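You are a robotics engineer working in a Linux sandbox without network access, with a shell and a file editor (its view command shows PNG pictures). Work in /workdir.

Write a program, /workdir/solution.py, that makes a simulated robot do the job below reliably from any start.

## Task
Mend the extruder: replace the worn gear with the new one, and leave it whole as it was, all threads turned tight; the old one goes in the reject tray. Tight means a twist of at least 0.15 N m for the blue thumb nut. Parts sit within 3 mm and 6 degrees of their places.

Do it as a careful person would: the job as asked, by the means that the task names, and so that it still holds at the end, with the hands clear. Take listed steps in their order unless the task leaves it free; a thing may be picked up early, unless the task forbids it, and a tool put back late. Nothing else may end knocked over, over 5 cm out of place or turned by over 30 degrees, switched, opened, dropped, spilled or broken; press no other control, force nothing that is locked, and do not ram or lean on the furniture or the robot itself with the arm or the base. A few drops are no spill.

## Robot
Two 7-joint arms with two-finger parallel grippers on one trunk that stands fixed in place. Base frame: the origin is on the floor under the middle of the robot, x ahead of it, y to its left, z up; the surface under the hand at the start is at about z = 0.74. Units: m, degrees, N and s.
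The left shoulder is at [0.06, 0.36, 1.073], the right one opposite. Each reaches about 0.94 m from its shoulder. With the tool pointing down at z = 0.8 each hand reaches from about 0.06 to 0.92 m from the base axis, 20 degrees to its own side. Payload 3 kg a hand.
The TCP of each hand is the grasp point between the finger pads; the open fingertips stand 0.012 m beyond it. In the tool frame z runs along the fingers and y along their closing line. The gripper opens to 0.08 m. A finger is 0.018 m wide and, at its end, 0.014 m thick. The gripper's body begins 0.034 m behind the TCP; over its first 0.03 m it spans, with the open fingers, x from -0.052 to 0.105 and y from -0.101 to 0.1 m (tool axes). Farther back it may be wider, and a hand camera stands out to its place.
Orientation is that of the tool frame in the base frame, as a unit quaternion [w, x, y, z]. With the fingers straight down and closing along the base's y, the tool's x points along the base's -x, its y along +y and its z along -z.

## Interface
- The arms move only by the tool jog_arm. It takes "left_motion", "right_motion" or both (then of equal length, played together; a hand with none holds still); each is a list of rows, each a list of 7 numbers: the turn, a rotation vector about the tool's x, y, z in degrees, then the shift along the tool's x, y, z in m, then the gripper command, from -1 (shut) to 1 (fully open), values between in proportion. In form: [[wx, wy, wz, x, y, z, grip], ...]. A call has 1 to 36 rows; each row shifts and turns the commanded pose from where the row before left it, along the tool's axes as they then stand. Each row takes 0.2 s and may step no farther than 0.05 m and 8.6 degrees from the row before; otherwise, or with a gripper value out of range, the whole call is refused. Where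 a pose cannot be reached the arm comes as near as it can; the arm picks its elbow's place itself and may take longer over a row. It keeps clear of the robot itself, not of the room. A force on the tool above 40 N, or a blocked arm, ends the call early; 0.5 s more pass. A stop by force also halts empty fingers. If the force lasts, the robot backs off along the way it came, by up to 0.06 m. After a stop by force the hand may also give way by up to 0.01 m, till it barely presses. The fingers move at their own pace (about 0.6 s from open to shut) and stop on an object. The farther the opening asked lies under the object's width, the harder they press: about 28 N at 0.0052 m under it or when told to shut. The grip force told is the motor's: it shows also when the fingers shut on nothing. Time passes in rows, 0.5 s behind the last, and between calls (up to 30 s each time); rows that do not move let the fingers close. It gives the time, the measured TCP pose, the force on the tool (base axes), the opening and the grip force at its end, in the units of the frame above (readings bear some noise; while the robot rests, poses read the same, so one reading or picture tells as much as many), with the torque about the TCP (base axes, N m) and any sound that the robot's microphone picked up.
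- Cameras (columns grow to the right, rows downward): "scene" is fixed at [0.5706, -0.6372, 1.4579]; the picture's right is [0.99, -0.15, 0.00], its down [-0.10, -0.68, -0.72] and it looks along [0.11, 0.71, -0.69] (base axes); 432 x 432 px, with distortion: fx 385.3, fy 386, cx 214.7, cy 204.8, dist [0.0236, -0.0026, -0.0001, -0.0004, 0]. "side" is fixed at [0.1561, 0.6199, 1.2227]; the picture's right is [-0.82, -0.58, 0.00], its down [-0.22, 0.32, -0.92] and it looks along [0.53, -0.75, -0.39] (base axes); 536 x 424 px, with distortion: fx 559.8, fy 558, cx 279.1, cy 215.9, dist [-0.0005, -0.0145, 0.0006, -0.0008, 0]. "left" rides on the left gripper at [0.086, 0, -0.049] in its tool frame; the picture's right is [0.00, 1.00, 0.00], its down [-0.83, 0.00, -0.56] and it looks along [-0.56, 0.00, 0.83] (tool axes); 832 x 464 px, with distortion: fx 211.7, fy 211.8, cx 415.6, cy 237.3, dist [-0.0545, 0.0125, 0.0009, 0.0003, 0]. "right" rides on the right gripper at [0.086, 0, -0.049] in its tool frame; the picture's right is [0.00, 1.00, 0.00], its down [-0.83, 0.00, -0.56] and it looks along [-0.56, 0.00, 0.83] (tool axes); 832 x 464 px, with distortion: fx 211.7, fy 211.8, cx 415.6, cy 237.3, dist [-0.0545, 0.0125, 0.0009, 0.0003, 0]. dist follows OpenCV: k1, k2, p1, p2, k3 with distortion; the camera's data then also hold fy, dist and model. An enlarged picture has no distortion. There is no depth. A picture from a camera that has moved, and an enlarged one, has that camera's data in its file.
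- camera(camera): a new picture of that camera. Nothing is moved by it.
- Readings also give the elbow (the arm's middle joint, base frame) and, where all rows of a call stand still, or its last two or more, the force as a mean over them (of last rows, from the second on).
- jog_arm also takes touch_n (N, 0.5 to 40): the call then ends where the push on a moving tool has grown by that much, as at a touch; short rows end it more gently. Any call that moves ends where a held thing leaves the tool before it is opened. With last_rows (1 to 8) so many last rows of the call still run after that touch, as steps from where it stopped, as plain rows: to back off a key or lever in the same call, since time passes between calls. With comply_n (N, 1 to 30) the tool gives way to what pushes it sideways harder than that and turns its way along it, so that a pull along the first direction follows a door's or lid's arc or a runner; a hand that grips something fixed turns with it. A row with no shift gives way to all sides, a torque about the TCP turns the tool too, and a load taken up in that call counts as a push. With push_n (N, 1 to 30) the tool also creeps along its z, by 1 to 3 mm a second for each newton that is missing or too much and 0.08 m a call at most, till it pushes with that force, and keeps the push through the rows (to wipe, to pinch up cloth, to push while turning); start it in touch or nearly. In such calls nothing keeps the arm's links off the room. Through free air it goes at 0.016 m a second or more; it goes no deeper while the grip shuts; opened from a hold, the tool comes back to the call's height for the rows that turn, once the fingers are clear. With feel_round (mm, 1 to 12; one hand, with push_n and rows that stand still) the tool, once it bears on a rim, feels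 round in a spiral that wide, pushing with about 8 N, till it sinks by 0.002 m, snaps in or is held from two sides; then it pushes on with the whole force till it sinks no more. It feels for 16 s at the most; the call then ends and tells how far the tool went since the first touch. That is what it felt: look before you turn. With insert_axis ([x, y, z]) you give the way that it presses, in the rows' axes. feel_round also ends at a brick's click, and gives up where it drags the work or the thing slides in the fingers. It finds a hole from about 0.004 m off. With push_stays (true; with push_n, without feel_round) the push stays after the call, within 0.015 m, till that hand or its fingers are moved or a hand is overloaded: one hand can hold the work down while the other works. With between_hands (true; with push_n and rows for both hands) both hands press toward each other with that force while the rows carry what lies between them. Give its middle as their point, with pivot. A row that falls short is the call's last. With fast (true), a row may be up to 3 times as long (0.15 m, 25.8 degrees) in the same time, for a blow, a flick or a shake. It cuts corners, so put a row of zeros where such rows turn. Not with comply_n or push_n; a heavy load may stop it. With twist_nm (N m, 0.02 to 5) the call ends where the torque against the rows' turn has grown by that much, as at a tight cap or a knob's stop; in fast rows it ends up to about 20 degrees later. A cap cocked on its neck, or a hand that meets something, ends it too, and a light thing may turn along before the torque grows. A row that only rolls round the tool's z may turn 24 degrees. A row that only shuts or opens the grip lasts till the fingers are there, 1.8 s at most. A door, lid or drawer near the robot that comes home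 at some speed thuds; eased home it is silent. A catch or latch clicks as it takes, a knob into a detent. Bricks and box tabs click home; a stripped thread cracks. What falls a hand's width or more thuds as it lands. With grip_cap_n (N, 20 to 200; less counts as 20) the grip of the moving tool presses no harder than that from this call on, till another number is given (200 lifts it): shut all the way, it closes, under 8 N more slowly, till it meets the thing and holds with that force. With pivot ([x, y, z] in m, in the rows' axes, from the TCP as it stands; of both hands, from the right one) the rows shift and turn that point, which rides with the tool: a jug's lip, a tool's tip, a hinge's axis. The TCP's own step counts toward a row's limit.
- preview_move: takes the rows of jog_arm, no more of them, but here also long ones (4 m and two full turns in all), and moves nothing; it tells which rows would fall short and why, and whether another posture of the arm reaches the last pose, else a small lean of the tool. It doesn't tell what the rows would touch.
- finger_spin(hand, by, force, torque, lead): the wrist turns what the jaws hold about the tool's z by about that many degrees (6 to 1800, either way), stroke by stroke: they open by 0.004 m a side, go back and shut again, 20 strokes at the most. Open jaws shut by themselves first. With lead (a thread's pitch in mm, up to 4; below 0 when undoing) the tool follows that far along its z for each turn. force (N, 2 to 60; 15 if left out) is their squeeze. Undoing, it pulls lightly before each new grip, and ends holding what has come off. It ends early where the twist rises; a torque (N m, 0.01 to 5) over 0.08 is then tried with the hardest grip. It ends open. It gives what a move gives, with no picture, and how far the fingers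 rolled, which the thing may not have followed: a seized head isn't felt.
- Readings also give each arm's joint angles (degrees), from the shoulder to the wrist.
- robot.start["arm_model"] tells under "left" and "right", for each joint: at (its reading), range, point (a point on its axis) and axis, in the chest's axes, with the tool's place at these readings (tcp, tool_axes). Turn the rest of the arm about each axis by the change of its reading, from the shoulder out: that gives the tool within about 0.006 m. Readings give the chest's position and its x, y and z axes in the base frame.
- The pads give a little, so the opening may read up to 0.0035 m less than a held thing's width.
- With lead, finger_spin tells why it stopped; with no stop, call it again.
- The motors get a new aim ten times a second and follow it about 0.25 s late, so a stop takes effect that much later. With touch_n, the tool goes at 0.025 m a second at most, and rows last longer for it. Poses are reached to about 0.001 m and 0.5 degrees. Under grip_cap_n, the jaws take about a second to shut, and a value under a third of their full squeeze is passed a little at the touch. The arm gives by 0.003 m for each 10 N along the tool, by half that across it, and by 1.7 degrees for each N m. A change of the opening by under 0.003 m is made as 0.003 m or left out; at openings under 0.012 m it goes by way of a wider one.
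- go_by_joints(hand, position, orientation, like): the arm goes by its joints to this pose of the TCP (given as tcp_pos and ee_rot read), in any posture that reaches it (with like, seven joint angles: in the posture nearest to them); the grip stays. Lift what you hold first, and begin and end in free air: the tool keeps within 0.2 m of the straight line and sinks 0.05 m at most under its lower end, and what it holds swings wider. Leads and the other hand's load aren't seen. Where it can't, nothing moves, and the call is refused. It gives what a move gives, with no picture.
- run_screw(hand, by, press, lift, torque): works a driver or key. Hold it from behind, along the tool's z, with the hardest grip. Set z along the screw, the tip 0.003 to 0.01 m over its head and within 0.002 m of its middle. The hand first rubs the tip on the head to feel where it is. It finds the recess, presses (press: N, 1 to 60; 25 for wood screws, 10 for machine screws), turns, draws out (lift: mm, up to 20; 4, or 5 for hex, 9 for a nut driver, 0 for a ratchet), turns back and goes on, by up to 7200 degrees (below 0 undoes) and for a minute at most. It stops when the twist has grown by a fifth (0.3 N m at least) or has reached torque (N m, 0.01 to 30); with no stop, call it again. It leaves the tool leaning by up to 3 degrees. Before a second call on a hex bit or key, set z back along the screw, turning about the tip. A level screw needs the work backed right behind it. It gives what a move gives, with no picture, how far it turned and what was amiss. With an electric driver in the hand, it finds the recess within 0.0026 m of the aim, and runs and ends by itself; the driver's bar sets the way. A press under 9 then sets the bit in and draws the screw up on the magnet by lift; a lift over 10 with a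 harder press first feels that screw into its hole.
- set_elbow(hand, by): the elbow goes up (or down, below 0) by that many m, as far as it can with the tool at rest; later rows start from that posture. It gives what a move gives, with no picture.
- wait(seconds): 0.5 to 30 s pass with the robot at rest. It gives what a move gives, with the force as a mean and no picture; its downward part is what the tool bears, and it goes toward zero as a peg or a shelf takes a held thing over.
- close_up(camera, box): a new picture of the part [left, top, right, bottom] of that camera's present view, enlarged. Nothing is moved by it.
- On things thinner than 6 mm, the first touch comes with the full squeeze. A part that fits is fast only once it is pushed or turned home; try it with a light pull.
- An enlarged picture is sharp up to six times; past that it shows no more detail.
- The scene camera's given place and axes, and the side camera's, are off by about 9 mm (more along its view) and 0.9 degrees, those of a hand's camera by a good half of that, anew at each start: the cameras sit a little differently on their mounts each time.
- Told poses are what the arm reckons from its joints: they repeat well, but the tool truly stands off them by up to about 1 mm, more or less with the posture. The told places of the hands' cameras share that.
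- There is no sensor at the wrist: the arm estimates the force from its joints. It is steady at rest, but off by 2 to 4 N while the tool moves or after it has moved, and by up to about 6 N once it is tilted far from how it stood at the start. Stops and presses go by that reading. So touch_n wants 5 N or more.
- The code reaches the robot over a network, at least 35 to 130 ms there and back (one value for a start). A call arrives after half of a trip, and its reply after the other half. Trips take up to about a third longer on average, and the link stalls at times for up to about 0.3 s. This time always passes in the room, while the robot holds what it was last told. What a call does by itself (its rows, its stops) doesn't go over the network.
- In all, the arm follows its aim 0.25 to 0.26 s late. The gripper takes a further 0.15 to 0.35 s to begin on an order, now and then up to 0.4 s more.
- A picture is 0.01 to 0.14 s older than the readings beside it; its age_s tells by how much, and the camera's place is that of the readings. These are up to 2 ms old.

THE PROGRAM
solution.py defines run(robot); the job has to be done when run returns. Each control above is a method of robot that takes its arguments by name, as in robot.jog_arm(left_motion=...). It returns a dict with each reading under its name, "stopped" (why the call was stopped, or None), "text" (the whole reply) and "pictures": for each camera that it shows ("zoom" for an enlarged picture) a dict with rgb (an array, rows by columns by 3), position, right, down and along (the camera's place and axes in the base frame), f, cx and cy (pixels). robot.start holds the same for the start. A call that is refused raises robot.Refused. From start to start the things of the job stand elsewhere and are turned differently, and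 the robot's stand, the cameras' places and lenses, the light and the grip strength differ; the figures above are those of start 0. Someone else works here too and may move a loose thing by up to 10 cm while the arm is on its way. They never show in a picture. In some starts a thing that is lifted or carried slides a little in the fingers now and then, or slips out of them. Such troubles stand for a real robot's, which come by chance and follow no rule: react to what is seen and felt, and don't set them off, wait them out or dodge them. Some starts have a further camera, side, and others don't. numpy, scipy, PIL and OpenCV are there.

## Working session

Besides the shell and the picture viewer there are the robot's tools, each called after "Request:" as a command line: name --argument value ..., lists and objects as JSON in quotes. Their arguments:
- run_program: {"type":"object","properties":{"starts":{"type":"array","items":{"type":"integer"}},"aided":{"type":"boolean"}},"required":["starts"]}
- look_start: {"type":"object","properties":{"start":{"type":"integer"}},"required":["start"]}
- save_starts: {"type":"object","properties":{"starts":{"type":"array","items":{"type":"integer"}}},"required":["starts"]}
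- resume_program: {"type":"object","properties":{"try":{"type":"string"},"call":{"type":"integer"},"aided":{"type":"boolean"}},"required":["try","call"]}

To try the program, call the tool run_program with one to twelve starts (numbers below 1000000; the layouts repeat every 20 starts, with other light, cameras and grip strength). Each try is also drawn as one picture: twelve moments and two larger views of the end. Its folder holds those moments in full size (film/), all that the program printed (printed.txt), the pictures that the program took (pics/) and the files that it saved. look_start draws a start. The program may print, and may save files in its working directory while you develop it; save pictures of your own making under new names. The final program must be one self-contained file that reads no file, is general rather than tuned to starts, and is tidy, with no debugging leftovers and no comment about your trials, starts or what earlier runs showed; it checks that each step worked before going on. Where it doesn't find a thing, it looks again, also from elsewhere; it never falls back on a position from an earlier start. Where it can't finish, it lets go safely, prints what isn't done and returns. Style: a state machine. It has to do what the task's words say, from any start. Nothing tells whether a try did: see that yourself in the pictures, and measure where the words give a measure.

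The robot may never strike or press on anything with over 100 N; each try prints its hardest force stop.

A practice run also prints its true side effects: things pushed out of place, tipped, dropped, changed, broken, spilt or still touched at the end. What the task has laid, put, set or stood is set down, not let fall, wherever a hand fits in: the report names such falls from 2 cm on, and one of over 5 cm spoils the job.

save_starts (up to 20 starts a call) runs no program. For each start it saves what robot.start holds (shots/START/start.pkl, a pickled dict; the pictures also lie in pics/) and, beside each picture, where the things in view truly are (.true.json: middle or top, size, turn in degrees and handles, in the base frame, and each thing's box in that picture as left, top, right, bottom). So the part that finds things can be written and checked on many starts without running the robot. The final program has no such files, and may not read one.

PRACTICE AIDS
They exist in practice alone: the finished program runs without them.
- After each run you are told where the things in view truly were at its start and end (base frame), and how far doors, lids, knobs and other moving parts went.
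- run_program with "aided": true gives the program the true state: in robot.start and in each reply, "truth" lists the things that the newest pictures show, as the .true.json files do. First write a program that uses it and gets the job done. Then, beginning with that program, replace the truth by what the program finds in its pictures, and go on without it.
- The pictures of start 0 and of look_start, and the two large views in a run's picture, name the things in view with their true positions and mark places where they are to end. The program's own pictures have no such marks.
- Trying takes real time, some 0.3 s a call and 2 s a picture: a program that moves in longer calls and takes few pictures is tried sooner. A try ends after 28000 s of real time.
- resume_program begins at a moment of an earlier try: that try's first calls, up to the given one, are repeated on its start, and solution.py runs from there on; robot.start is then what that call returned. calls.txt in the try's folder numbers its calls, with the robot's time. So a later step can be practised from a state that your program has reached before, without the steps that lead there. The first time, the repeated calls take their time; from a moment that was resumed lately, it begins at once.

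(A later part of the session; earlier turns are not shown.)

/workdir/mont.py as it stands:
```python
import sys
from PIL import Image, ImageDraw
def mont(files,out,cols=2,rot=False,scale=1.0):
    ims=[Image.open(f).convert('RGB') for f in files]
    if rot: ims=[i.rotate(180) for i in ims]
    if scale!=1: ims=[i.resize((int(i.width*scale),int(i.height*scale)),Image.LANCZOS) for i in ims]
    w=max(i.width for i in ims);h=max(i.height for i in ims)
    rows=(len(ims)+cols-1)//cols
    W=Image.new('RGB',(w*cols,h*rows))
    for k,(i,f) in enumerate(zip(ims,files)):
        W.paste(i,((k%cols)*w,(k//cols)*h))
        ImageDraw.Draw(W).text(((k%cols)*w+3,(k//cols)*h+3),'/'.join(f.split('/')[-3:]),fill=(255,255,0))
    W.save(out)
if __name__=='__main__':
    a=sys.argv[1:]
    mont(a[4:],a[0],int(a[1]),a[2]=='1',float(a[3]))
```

View /workdir/my/a.png

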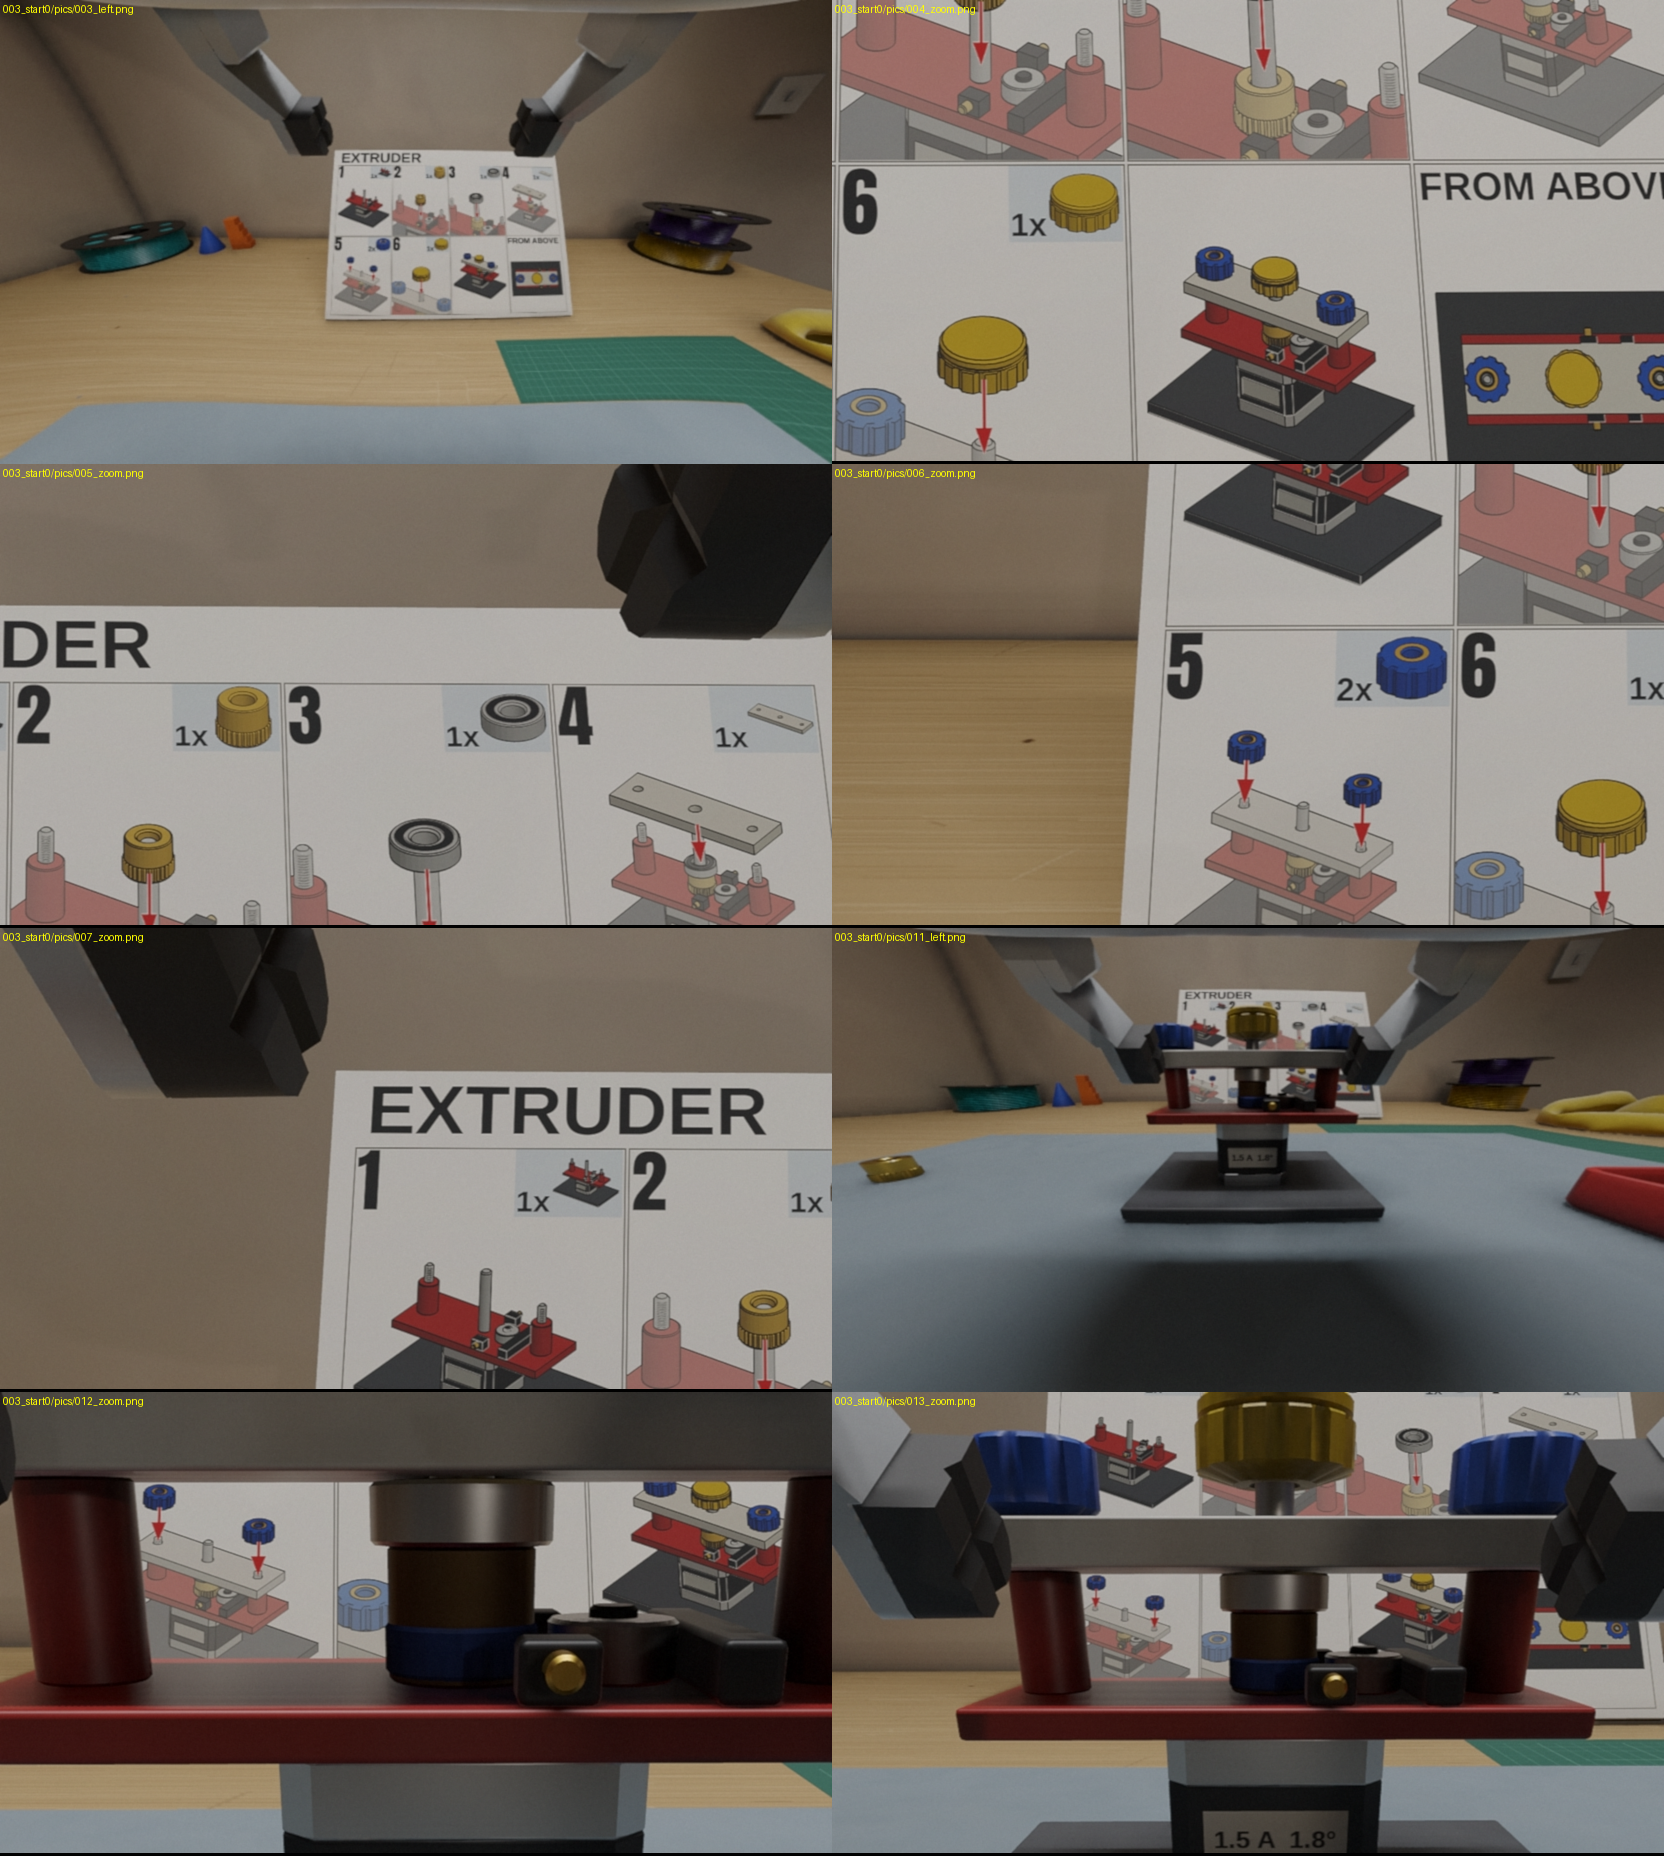

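```bash
cd /workdir; cat > lib0.py <<'E'
import numpy as np, pickle
from scipy.spatial.transform import Rotation as Rot
from PIL import Image
np.set_printoptions(precision=4,suppress=True,linewidth=200)
DOWN = np.array([[-1.,0,0],[0,1,0],[0,0,-1]])
def rz(d): return Rot.from_euler('z', d, degrees=True).as_matrix()
def ry(d): return Rot.from_euler('y', d, degrees=True).as_matrix()
def rx(d): return Rot.from_euler('x', d, degrees=True).as_matrix()
def q2m(q): return Rot.from_quat([q[1],q[2],q[3],q[0]]).as_matrix()
def gv(w): return float(np.clip(w/0.04-1,-1,1))
class Arm:
    def __init__(s, robot, hand):
        s.r=robot; s.h=hand; s.last=robot.start; s.grip=gv(s.last[hand+'_opening'])
    @property
    def p(s): return np.array(s.last[s.h+'_tcp_pos'])
    @property
    def R(s): return q2m(s.last[s.h+'_ee_rot'])
    def rows(s,p,R,step=0.04,ang=8):
        p0,R0=s.p,s.R
        rv=Rot.from_matrix(R0.T@R).as_rotvec(degrees=True)
        n=max(1,int(np.ceil(max(np.linalg.norm(p-p0)/step,np.linalg.norm(rv)/ang))))
        out=[]; Rc=R0
        for i in range(n):
            out.append([*(rv/n),*(Rc.T@(p-p0)/n),s.grip])
            Rc=Rc@Rot.from_rotvec(rv/n,degrees=True).as_matrix()
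        return [[float(v) for v in r] for r in out]
    def jog(s,rows,**k):
        s.last=s.r.jog_arm(**{s.h+'_motion':rows},**k); return s.last
    def still(s,n=2): return [[0,0,0,0,0,0,s.grip]]*n
    def move(s,p,R,step=0.04,settle=2,**k):
        rows=s.rows(np.array(p,float),R,step)+s.still(settle)
        for i in range(0,len(rows),36): s.jog(rows[i:i+36],**k)
        return s.last
    def dz(s,d,n=1,settle=2,**k):
        return s.jog([[0,0,0,0,0,d/n,s.grip]]*n+s.still(settle),**k)
    def setgrip(s,w,**k):
        s.grip=gv(w); return s.jog(s.still(3),**k)
    def log(s,tag=''):
        r=s.last;h=s.h
        rv=Rot.from_matrix(s.R@DOWN.T).as_euler('zyx',degrees=True)
        keys=('time_s','_tcp_pos','_ee_rot','_wrist_force','_moment','_opening','_finger_force','_joint','_elbow','chest','joints allow')
        extra=[l for l in r['text'].split('\n') if not any(k in l.split(':')[0] for k in keys)]
        print(tag,'t',r['time_s'],s.p,np.round(rv,1),'F',r[h+'_wrist_force'],'M',r[h+'_moment'],'op',r[h+'_opening'],r[h+'_finger_force'],'stop',r['stopped'],extra)
def truth(r,names=None):
    for t in r.get('truth',[]):
        if names is None or any(n in t['name'] for n in names): print('    T',t['name'],t.get('centre'),t.get('yaw'),t.get('tilt'))
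E
cat > ex1.py <<'E'
def run(robot):
    L=Arm(robot,'left'); Rr=Arm(robot,'right')
    r=Rr.move([0.45,-0.40,1.10],DOWN)
    L.last=r
    RL=rz(-90)@DOWN
    c=np.array([0.685,0,0])
    L.grip=gv(0.05)
    L.move(c+[0,0,0.92],RL); L.log('above')
    for i in range(3): L.jog(L.still(2)); L.log('still')
    L.move(c+[0,0,0.88],RL); L.log('above')
    robot.camera(camera='left')
    L.move(c+[0,0,0.851],RL,step=0.01); L.log('at')
    robot.close_up(camera='left',box=[296,230,536,400])
    L.setgrip(0); L.log('shut')
    robot.close_up(camera='left',box=[296,230,536,400])
    for i in range(8):
        L.dz(-0.002); L.log('up')
    L.dz(-0.02,2); L.log('up')
    r=robot.close_up(camera='left',box=[296,230,536,400]); truth(r)
    L.move(c+[-0.10,0.12,0.89],RL); L.log('over')
    L.move(c+[-0.10,0.12,0.77],RL); L.log('over')
    L.dz(0.02,10,0,touch_n=5); L.log('touch')
    L.jog(L.still(2)); L.log('still')
    L.setgrip(0.045); L.log('open')
    L.dz(-0.05,2); L.log('up')
    r=robot.camera(camera='left'); truth(r)
    L.move(c+[-0.10,0.12,0.89],RL); L.log('over')
    L.grip=gv(0.036)
    L.move(c+[0,0.046,0.89],RL); L.log('over')
    L.move(c+[0,0.046,0.849],RL,step=0.01); L.log('at nut')
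    robot.close_up(camera='left',box=[296,230,536,400])
    L.last=robot.finger_spin(hand='left',by=-1800,lead=-1.0); L.log('spin'); print(L.last['text'])
    r=robot.camera(camera='left'); truth(r)
E
cat lib0.py ex1.py > solution.py
```

```text
(no output)
```

Request:
run_program --starts '[0]' --aided true

```text
start 0: the program ran to its end; ended at 105 s after 34 calls; force stops 0; side effects: none; picture: runs/004_start0/film.png
truly, at the start (base frame, m): new gear middle [0.693, 0.276, 0.756], turned 31.0 degrees; extruder cover middle [0.685, 0.0, 0.83], turned -90.0 degrees; blue thumb nut middle [0.685, 0.046, 0.841], turned -90.0 degrees; blue thumb nut middle [0.685, -0.046, 0.841], turned -90.0 degrees; feed wheel middle [0.685, 0.0, 0.848], turned -90.0 degrees; worn gear middle [0.685, 0.0, 0.81], turned -90.0 degrees; scrap top [0.615, -0.24, 0.752], turned -90.0 degrees; reject tray middle [0.615, -0.24, 0.76], turned -90.0 degrees; extruder body middle [0.685, 0.0, 0.799], turned -90.0 degrees; extruder parts board middle [0.685, 0.0, 0.748], turned -90.0 degrees
truly, at the end (base frame, m): new gear middle [0.693, 0.276, 0.756], turned 31.0 degrees; extruder cover middle [0.685, 0.001, 0.83], turned -90.0 degrees; blue thumb nut middle [0.685, 0.047, 0.843], turned 89.0 degrees; blue thumb nut middle [0.685, -0.045, 0.841], turned -90.0 degrees; feed wheel middle [0.585, 0.121, 0.755], turned -90.0 degrees; worn gear middle [0.685, 0.001, 0.81], turned -90.0 degrees; scrap top [0.615, -0.24, 0.752], turned -90.0 degrees; extruder body middle [0.685, 0.001, 0.799], turned -90.0 degrees; extruder parts board middle [0.685, 0.0, 0.748], turned -90.0 degrees; reject tray middle [0.615, -0.24, 0.76], turned -90.0 degrees;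 extruder leaflet middle [1.055, -0.058, 0.873], turned -89.0 degrees
nut [0.685, -0.046, 0.841] -90.0 0
    T feed wheel [0.585, 0.121, 0.755] -90.0 0
    T worn gear [0.685, 0.0, 0.81] -90.0 0
    T scrap None -90.0 None
    T extruder body [0.685, 0.0, 0.799] -90.0 0
    T extruder parts board [0.685, 0.0, 0.748] -90.0 0
    T reject tray [0.615, -0.24, 0.76] -90.0 0
over t 35.7 [0.5852 0.1203 0.8898] [-90.    0.2  -0.2] F [-0.9, 1.6, 0.4] M [-0.24, -0.08, -0.05] op 0.0451 0.1 stop None ['left_mean force: [-0.9, 1.25, -0.31]', 'right_mean force: [0.93, 0.52, 0.18]']
over t 37.5 [0.6855 0.0458 0.8905] [-89.8  -0.1   0.2] F [-2.1, 3.0, -1.7] M [-0.46, -0.12, -0.01] op 0.0361 0.1 stop None ['left_mean force: [-1.93, 2.5, -1.08]', 'right_mean force: [-0.73, -0.8, 0.82]']
at nut t 39.5 [0.6849 0.046  0.8487] [-89.9  -0.   -0.2] F [-1.4, 0.8, 1.5] M [-0.15, -0.04, 0.17] op 0.0361 0.0 stop None ['left_mean force: [-1.54, 0.75, 1.2]', 'right_mean force: [-0.75, -0.05, 1.09]']
spin t 105.1 [0.6847 0.0468 0.8513] [90.  -0.6 -0.5] F [-0.9, 0.6, -0.9] M [-0.15, -0.01, -0.07] op 0.0364 0.1 stop None ['left_mean force: [-0.74, 0.51, -0.89]', 'right_mean force: [-1.34, 0.03, -0.07]', 'fingers rolled: -900.0', 'strokes: 6']
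time_s: 105.1
left_tcp_pos: [0.6847, 0.0468, 0.8513]
left_ee_rot: [-0.001, 0.707, -0.707, 0.007]
left_wrist_force: [-0.9, 0.6, -0.9]
left_mean force: [-0.74, 0.51, -0.89]
left_moment: [-0.15, -0.01, -0.07]
left_opening: 0.0364
left_finger_force: 0.1
left_joint angles: [38.9, 42.2, -14.6, 91.3, 13.5, 47.5, 108.9]
left_elbow: [0.2839, 0.206, 1.2529]
right_tcp_pos: [0.45, -0.4002, 1.1001]
right_ee_rot: [0.0, 0.0, 1.0, 0.0]
right_wrist_force: [-1.5, 0.0, 0.0]
right_mean force: [-1.34, 0.03, -0.07]
right_moment: [-0.02, -0.2, 0.17]
right_opening: 0.08
right_finger_force: 0.1
right_joint angles: [3.1, -29.1, -8.1, 143.0, -4.3, 65.9, -2.2]
right_elbow: [-0.0208, -0.3761, 1.3889]
chest position: [-0.0, 0.0001, 1.073]
chest axes: [[1.0, 0.0, 0.0], [0.0, 1.0, 0.0], [0.0, 0.0, 1.0]]
fingers rolled: -900.0
strokes: 6
    T new gear [0.693, 0.276, 0.756] 31.0 0
    T extruder cover [0.685, 0.001, 0.83] -90.0 0
    T blue thumb nut [0.685, 0.047, 0.843] 89.0 0
    T blue thumb nut [0.685, -0.045, 0.841] -90.0 0
    T feed wheel [0.585, 0.121, 0.755] -90.0 0
    T worn gear [0.685, 0.001, 0.81] -90.0 0
    T scrap None -90.0 None
    T extruder body [0.685, 0.001, 0.799] -90.0 0
    T extruder parts board [0.685, 0.0, 0.748] -90.0 0
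    T reject tray [0.615, -0.24, 0.76] -90.0 0
    T extruder leaflet [1.055, -0.058, 0.873] -89.0 0
```

```bash
cd /workdir; P=runs/004_start0; grep -v '    T' $P/printed.txt | head -28 | cut -c1-230; python3 mont.py my/a.png 2 1 1 $(ls $P/pics/*.png | grep -v 000_)
```

```text
above t 5.6 [ 0.6849 -0.0001  0.9204] [-90.   -0.1   0.1] F [-0.9, 1.4, -1.0] M [-0.09, -0.05, -0.01] op 0.05 0.1 stop None ['left_mean force: [-1.26, 1.85, -1.35]', 'right_mean force: [-0.71, -0.17, -0.09]']
still t 6.6 [ 0.6849 -0.      0.9205] [-90.   -0.1   0.1] F [-0.8, 1.3, -1.1] M [-0.08, -0.04, 0.0] op 0.05 0.2 stop None ['left_mean force: [-0.96, 1.4, -1.06]', 'right_mean force: [0.02, -0.32, -0.07]']
still t 7.5 [ 0.6849 -0.      0.9204] [-90.   -0.1   0.1] F [-1.1, 1.4, -1.1] M [-0.09, -0.07, -0.01] op 0.05 0.1 stop None ['left_mean force: [-0.96, 1.38, -1.06]', 'right_mean force: [-0.01, -0.34, -0.07]']
still t 8.5 [ 0.6849 -0.      0.9204] [-90.   -0.1   0.1] F [-0.9, 1.5, -1.1] M [-0.11, -0.04, 0.0] op 0.05 0.0 stop None ['left_mean force: [-0.96, 1.37, -1.05]', 'right_mean force: [0.02, -0.36, -0.07]']
above t 9.9 [0.6854 0.0001 0.8801] [-90.   -0.1   0.1] F [-1.6, 0.3, 0.1] M [-0.13, -0.17, 0.06] op 0.05 0.0 stop None ['left_mean force: [-1.19, 0.69, 0.06]', 'right_mean force: [-0.71, -0.8, -0.12]']
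at t 11.6 [0.6851 0.0003 0.8514] [-90.    0.1  -0.4] F [-0.1, -0.1, 1.1] M [-0.03, -0.01, 0.04] op 0.05 0.0 stop None ['left_mean force: [0.01, 0.2, 1.15]', 'right_mean force: [-0.96, -1.08, -0.16]']
shut t 13.3 [0.6851 0.0003 0.8515] [-90.    0.1  -0.4] F [-0.1, 0.5, 3.5] M [-0.07, -0.04, 0.07] op 0.0292 27.3 stop None ['left_mean force: [-0.27, 0.16, 2.23]', 'right_mean force: [-0.99, -1.04, -0.15]']
up t 14.6 [0.6851 0.0003 0.8515] [-90.    0.1  -0.4] F [0.5, -0.2, -1.3] M [-0.06, -0.05, 0.07] op 0.0292 28.1 stop None ['left_mean force: [0.67, -0.4, -0.85]', 'right_mean force: [-1.02, -0.99, -0.13]']
up t 15.8 [0.6851 0.0003 0.8515] [-90.    0.1  -0.4] F [0.5, -0.6, -7.0] M [-0.05, -0.07, 0.06] op 0.0292 28.1 stop None ['left_mean force: [0.96, -0.79, -6.5]', 'right_mean force: [-1.0, -1.0, -0.12]']
up t 17.1 [0.6852 0.0001 0.857 ] [-90.    0.1  -0.4] F [-0.1, 1.3, -2.1] M [-0.16, -0.03, -0.13] op 0.0292 27.7 stop None ['left_mean force: [-0.16, 1.47, -2.34]', 'right_mean force: [-0.88, -1.1, -0.83]', 'heard: pop']
up t 18.3 [0.685  0.0001 0.8588] [-90.    0.1  -0.4] F [-0.7, 0.0, -2.5] M [0.01, -0.06, -0.17] op 0.0292 27.9 stop None ['left_mean force: [-0.69, 0.04, -2.53]', 'right_mean force: [-0.86, -1.12, -0.84]']
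up t 19.4 [0.6849 0.0002 0.8607] [-90.    0.1  -0.4] F [-1.0, 0.9, -3.0] M [-0.13, -0.09, -0.12] op 0.0292 27.7 stop None ['left_mean force: [-0.81, 1.01, -2.94]', 'right_mean force: [-0.87, -1.14, -0.85]']
up t 20.6 [0.6851 0.0003 0.8632] [-90.    0.1  -0.4] F [-1.3, -0.6, -2.6] M [0.11, -0.07, -0.09] op 0.0292 28.1 stop None ['left_mean force: [-1.31, -0.38, -2.6]', 'right_mean force: [-0.84, -1.13, -0.84]']
up t 21.8 [0.685  0.0003 0.865 ] [-90.    0.1  -0.4] F [-1.3, 0.2, -3.0] M [-0.02, -0.15, -0.23] op 0.0292 28.2 stop None ['left_mean force: [-1.22, 0.2, -2.96]', 'right_mean force: [-0.85, -1.13, -0.85]']
up t 23.0 [0.685  0.0002 0.8672] [-90.    0.1  -0.4] F [-0.6, 2.0, -3.6] M [-0.21, 0.05, -0.22] op 0.0292 28.5 stop None ['left_mean force: [-0.54, 2.05, -3.39]', 'right_mean force: [-0.84, -1.13, -0.86]']
up t 24.4 [0.6849 0.0002 0.887 ] [-90.    0.1  -0.4] F [-0.8, 0.7, -4.6] M [-0.26, -0.02, -0.06] op 0.0292 28.1 stop None ['left_mean force: [-0.86, 0.77, -4.62]', 'right_mean force: [-0.88, -1.13, -0.85]']
over t 26.3 [0.585  0.1197 0.8906] [-90.    0.    0.2] F [-1.4, 1.4, -0.7] M [-0.19, -0.08, 0.04] op 0.0292 28.0 stop None ['left_mean force: [-1.31, 1.78, -1.2]', 'right_mean force: [-0.52, -0.52, 0.02]']
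over t 28.1 [0.5849 0.1199 0.7699] [-90.    0.    0.2] F [-1.4, 2.6, -1.2] M [-0.32, 0.0, -0.03] op 0.0292 28.4 stop None ['left_mean force: [-0.88, 2.16, -0.78]', 'right_mean force: [0.35, -1.12, 0.07]']
touch t 30.1 [0.5845 0.1205 0.7599] [-90.    0.    0.2] F [-1.7, 0.8, 0.5] M [-0.07, -0.11, 0.14] op 0.0292 27.8 stop stopped in row 7 (left hand): the force on the tool changed by as much as was asked; the commanded pose now lies
still t 31.1 [0.5846 0.1205 0.7599] [-90.    0.    0.2] F [-1.9, 0.8, 0.6] M [-0.07, -0.11, 0.13] op 0.0292 28.5 stop None ['left_mean force: [-1.87, 0.76, 0.71]', 'right_mean force: [0.71, -1.93, 0.88]']
open t 32.5 [0.5845 0.1205 0.7599] [-90.    0.    0.2] F [-2.0, 0.2, 0.0] M [-0.05, -0.16, 0.09] op 0.0451 0.0 stop None ['left_mean force: [-1.85, 0.32, 0.16]', 'right_mean force: [0.72, -1.89, 0.87]']
up t 33.9 [0.5845 0.1202 0.81  ] [-90.    0.    0.2] F [0.3, 1.4, -1.7] M [-0.17, -0.1, 0.02] op 0.0451 0.0 stop None ['left_mean force: [-0.14, 1.55, -1.29]', 'right_mean force: [1.18, -0.36, 0.17]']
over t 35.7 [0.5852 0.1203 0.8898] [-90.    0.2  -0.2] F [-0.9, 1.6, 0.4] M [-0.24, -0.08, -0.05] op 0.0451 0.1 stop None ['left_mean force: [-0.9, 1.25, -0.31]', 'right_mean force: [0.93, 0.52, 0.18]']
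over t 37.5 [0.6855 0.0458 0.8905] [-89.8  -0.1   0.2] F [-2.1, 3.0, -1.7] M [-0.46, -0.12, -0.01] op 0.0361 0.1 stop None ['left_mean force: [-1.93, 2.5, -1.08]', 'right_mean force: [-0.73, -0.8, 0.82]']
at nut t 39.5 [0.6849 0.046  0.8487] [-89.9  -0.   -0.2] F [-1.4, 0.8, 1.5] M [-0.15, -0.04, 0.17] op 0.0361 0.0 stop None ['left_mean force: [-1.54, 0.75, 1.2]', 'right_mean force: [-0.75, -0.05, 1.09]']
spin t 105.1 [0.6847 0.0468 0.8513] [90.  -0.6 -0.5] F [-0.9, 0.6, -0.9] M [-0.15, -0.01, -0.07] op 0.0364 0.1 stop None ['left_mean force: [-0.74, 0.51, -0.89]', 'right_mean force: [-1.34, 0.03, -0.07]', 'fingers rolled: -900.0',
time_s: 105.1
left_tcp_pos: [0.6847, 0.0468, 0.8513]
```

View /workdir/my/a.png

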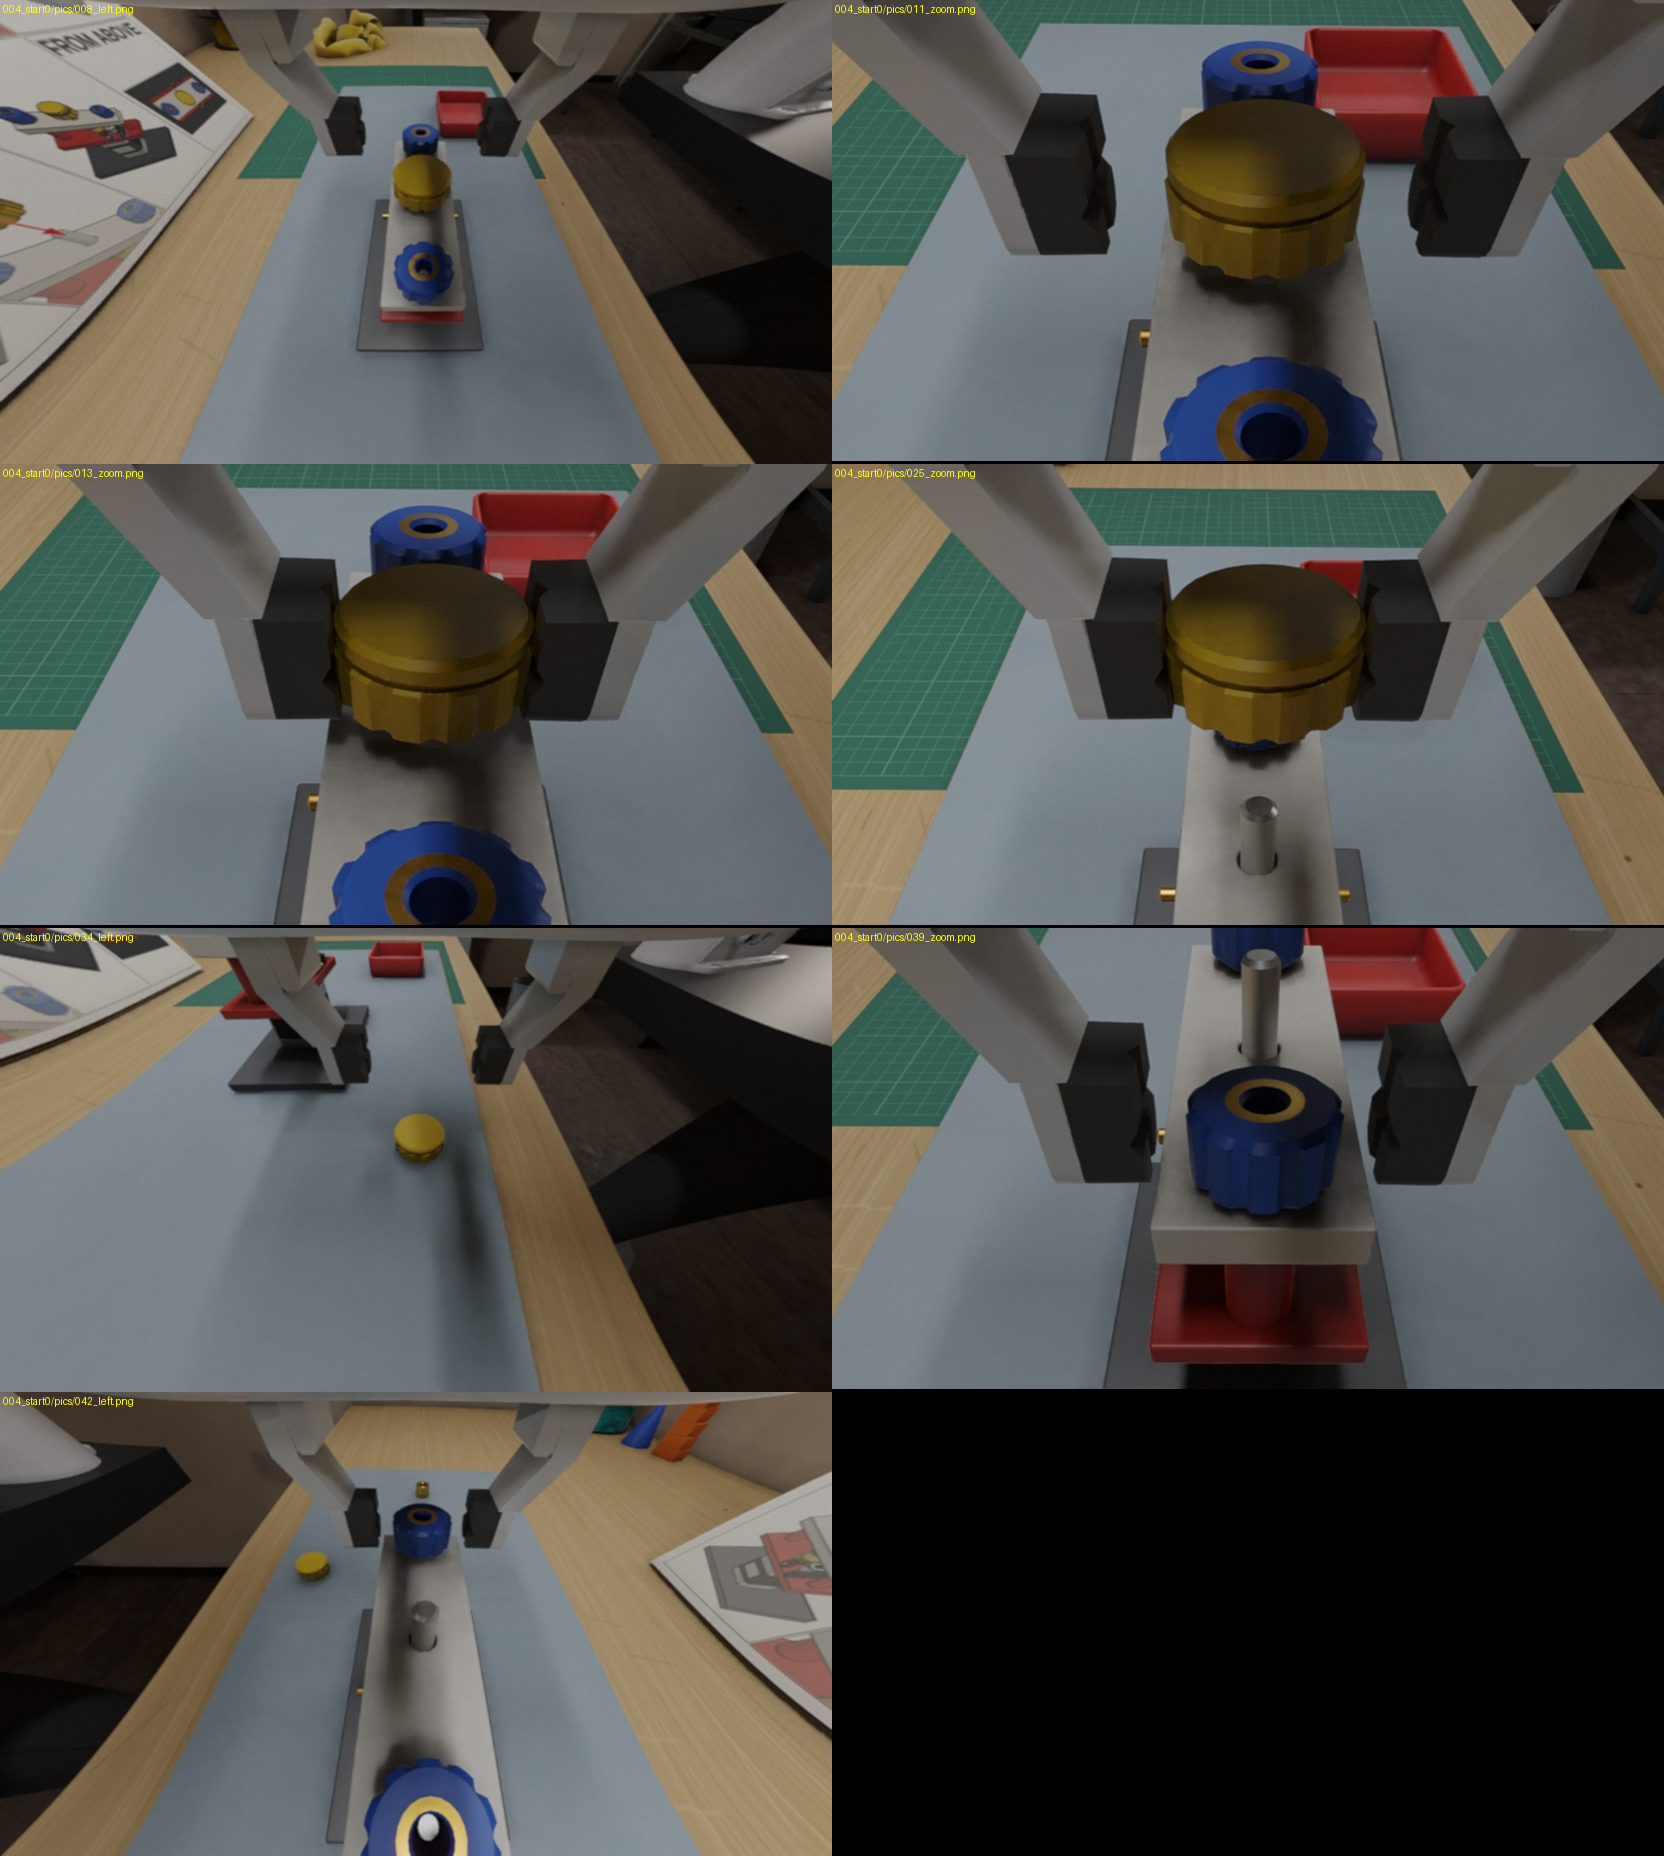

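```bash
cd /workdir; tail -4 runs/004_start0/calls.txt; grep -n "stopped in row" runs/004_start0/printed.txt; cat > ex1.py <<'E'
def run(robot):
    L=Arm(robot,'left')
    L.log('start')
    for i in range(4):
        L.last=robot.finger_spin(hand='left',by=-1800,lead=-1.0); L.log('spin')
        r=robot.close_up(camera='left',box=[296,230,536,400]); truth(r,['nut','body'])
        if L.last['left_opening']<0.027: break
    L.grip=-1
    L.dz(-0.02,2); L.log('up')
    r=robot.close_up(camera='left',box=[296,230,536,400]); truth(r,['nut','body'])
E
cat lib0.py ex1.py > solution.py
```

```text
31 39.5 s jog_arm
32 39.6 s close_up
33 105.1 s finger_spin
34 105.2 s camera
30:touch t 30.1 [0.5845 0.1205 0.7599] [-90.    0.    0.2] F [-1.7, 0.8, 0.5] M [-0.07, -0.11, 0.14] op 0.0292 27.8 stop stopped in row 7 (left hand): the force on the tool changed by as much as was asked; the commanded pose now lies on the row's line, as far along as the tool got ["stopped in row 7 (left hand): the force on the tool changed by as much as was asked; the commanded pose now lies on the row's line, as far along as the tool got"]
```

Request:
resume_program --try "004_start0" --call 33 --aided true

```text
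start 0: the program ran to its end; ended at 198 s after 6 calls; force stops 0; side effects: ex nut0 is still touched; picture: runs/005_start0/film.png
truly, at the start (base frame, m): new gear middle [0.693, 0.276, 0.756], turned 31.0 degrees; extruder cover middle [0.685, 0.0, 0.83], turned -90.0 degrees; blue thumb nut middle [0.685, 0.046, 0.841], turned -90.0 degrees; blue thumb nut middle [0.685, -0.046, 0.841], turned -90.0 degrees; feed wheel middle [0.685, 0.0, 0.848], turned -90.0 degrees; worn gear middle [0.685, 0.0, 0.81], turned -90.0 degrees; scrap top [0.615, -0.24, 0.752], turned -90.0 degrees; reject tray middle [0.615, -0.24, 0.76], turned -90.0 degrees; extruder body middle [0.685, 0.0, 0.799], turned -90.0 degrees; extruder parts board middle [0.685, 0.0, 0.748], turned -90.0 degrees
truly, at the end (base frame, m): new gear middle [0.693, 0.276, 0.756], turned 31.0 degrees; extruder cover middle [0.685, 0.001, 0.83], turned -90.0 degrees; blue thumb nut middle [0.684, 0.047, 0.872], turned 87.0 degrees; blue thumb nut middle [0.685, -0.045, 0.841], turned -90.0 degrees; feed wheel middle [0.585, 0.121, 0.755], turned -90.0 degrees; worn gear middle [0.685, 0.001, 0.81], turned -90.0 degrees; scrap top [0.615, -0.24, 0.752], turned -90.0 degrees; extruder body middle [0.685, 0.001, 0.799], turned -90.0 degrees; extruder parts board middle [0.685, 0.0, 0.748], turned -90.0 degrees; reject tray middle [0.615, -0.24, 0.76], turned -90.0 degrees; extruder leaflet middle [1.055, -0.058, 0.873], turned -89.0 degrees
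start t 105.1 [0.6847 0.0468 0.8513] [90.  -0.6 -0.5] F [-0.9, 0.6, -0.9] M [-0.15, -0.01, -0.07] op 0.0364 0.0 stop None ['left_mean force: [-0.74, 0.51, -0.89]', 'right_mean force: [-1.34, 0.03, -0.07]', 'fingers rolled: -900.0', 'strokes: 6']
spin t 178.9 [0.6848 0.0466 0.8544] [90.  -1.1 -0.4] F [0.3, -0.5, -1.3] M [-0.05, 0.06, 0.07] op 0.0374 0.0 stop None ['left_mean force: [0.33, -0.45, -1.31]', 'right_mean force: [-0.42, -1.05, 0.89]', 'fingers rolled: -900.0', 'strokes: 6']
    T blue thumb nut [0.685, 0.047, 0.846] -92.0 0
    T blue thumb nut [0.685, -0.045, 0.841] -90.0 0
    T extruder body [0.685, 0.001, 0.799] -90.0 0
spin t 196.4 [0.6845 0.047  0.86  ] [89.8 -1.1 -0.5] F [-1.2, 1.0, -3.6] M [-0.12, -0.06, -0.15] op 0.0233 18.1 stop it has come off its thread and is still held ['fingers rolled: -180.0', 'strokes: 2', 'stopped: it has come off its thread and is still held']
    T blue thumb nut [0.685, 0.047, 0.851] 87.0 1
    T blue thumb nut [0.685, -0.045, 0.841] -90.0 0
    T extruder body [0.685, 0.001, 0.799] -90.0 0
up t 197.9 [0.6839 0.0471 0.8807] [89.8 -1.1 -0.5] F [0.4, -0.1, -2.6] M [-0.05, 0.09, -0.09] op 0.0232 27.1 stop None ['left_mean force: [0.3, -0.15, -2.31]', 'right_mean force: [0.32, -0.25, 0.49]']
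    T blue thumb nut [0.684, 0.047, 0.872] 87.0 1
    T blue thumb nut [0.685, -0.045, 0.841] -90.0 0
    T extruder body [0.685, 0.001, 0.799] -90.0 0
```

```bash
cd /workdir; P=runs/005_start0; ls $P/pics; cat $P/calls.txt | tail -8; python3 mont.py my/a.png 2 1 1 $(ls $P/pics/*zoom.png | tail -3)
```

```text
045_zoom.json
045_zoom.png
048_zoom.json
048_zoom.png
050_zoom.json
050_zoom.png
32 39.6 s close_up
33 105.1 s finger_spin
34 178.9 s finger_spin
35 179.0 s close_up
36 196.4 s finger_spin
37 196.5 s close_up
38 197.9 s jog_arm
39 198.0 s close_up
```

View /workdir/my/a.png

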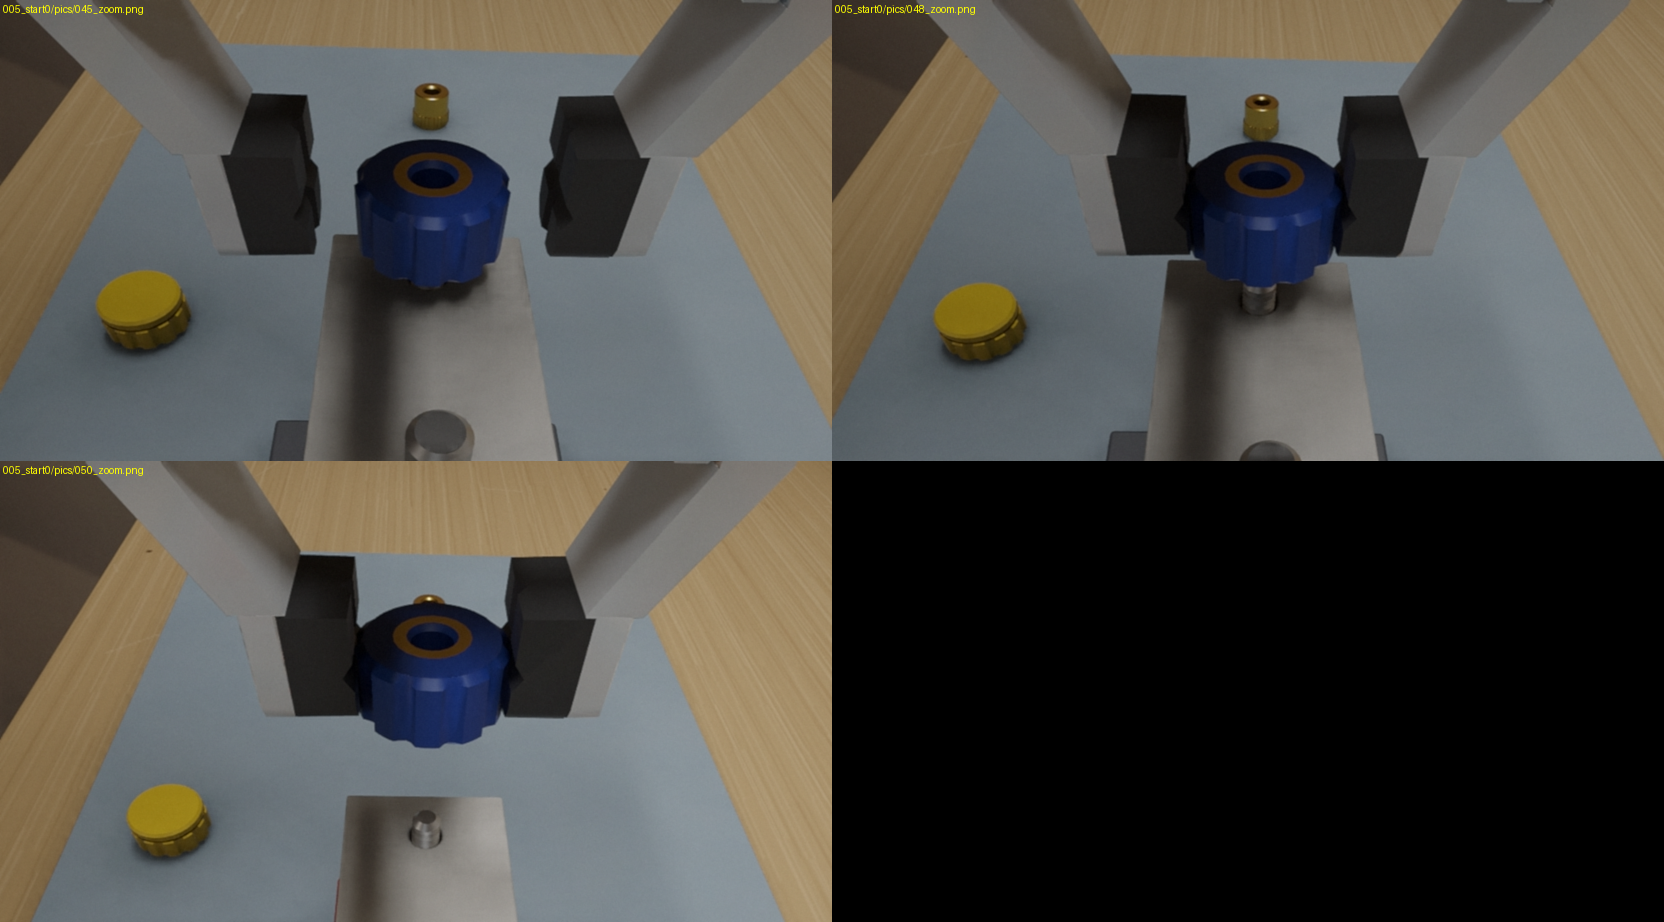

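```bash
cd /workdir; cat > ex1.py <<'E'
def roll(L,deg,lead=0,step=24,**k):
    n=int(np.ceil(abs(deg)/step))
    return L.jog([[0,0,deg/n,0,0,lead*deg/360/n,L.grip]]*n,**k)
def run(robot):
    L=Arm(robot,'left'); L.grip=-1
    L.log('start')
    R=rz(90)@DOWN
    L.move([0.6847,0.0468,0.862],R,step=0.01); L.log('over')
    L.dz(0.010,10,0,touch_n=5); L.log('touch')
    r=robot.close_up(camera='left',box=[296,230,536,400]); truth(r,['nut','body'])
    for i in range(8):
        L.setgrip(0); L.log('shut')
        r=roll(L,288,lead=0.001,twist_nm=0.12); L.log('roll'); print(L.last['left_joint angles'])
        if r['stopped']: break
        if i==0:
            L.dz(-0.002); L.log('pull'); L.dz(0.002); L.log('back')
        L.setgrip(0.034); L.log('open')
        roll(L,-288); L.log('back')
    r=robot.close_up(camera='left',box=[296,230,536,400]); truth(r,['nut','body'])
    for i in range(12):
        L.jog([[0,0,2,0,0,0,-1]]+L.still(2)); L.log('more')
    r=robot.close_up(camera='left',box=[296,230,536,400]); truth(r,['nut','body'])
E
cat lib0.py ex1.py > solution.py
```

```text
(no output)
```

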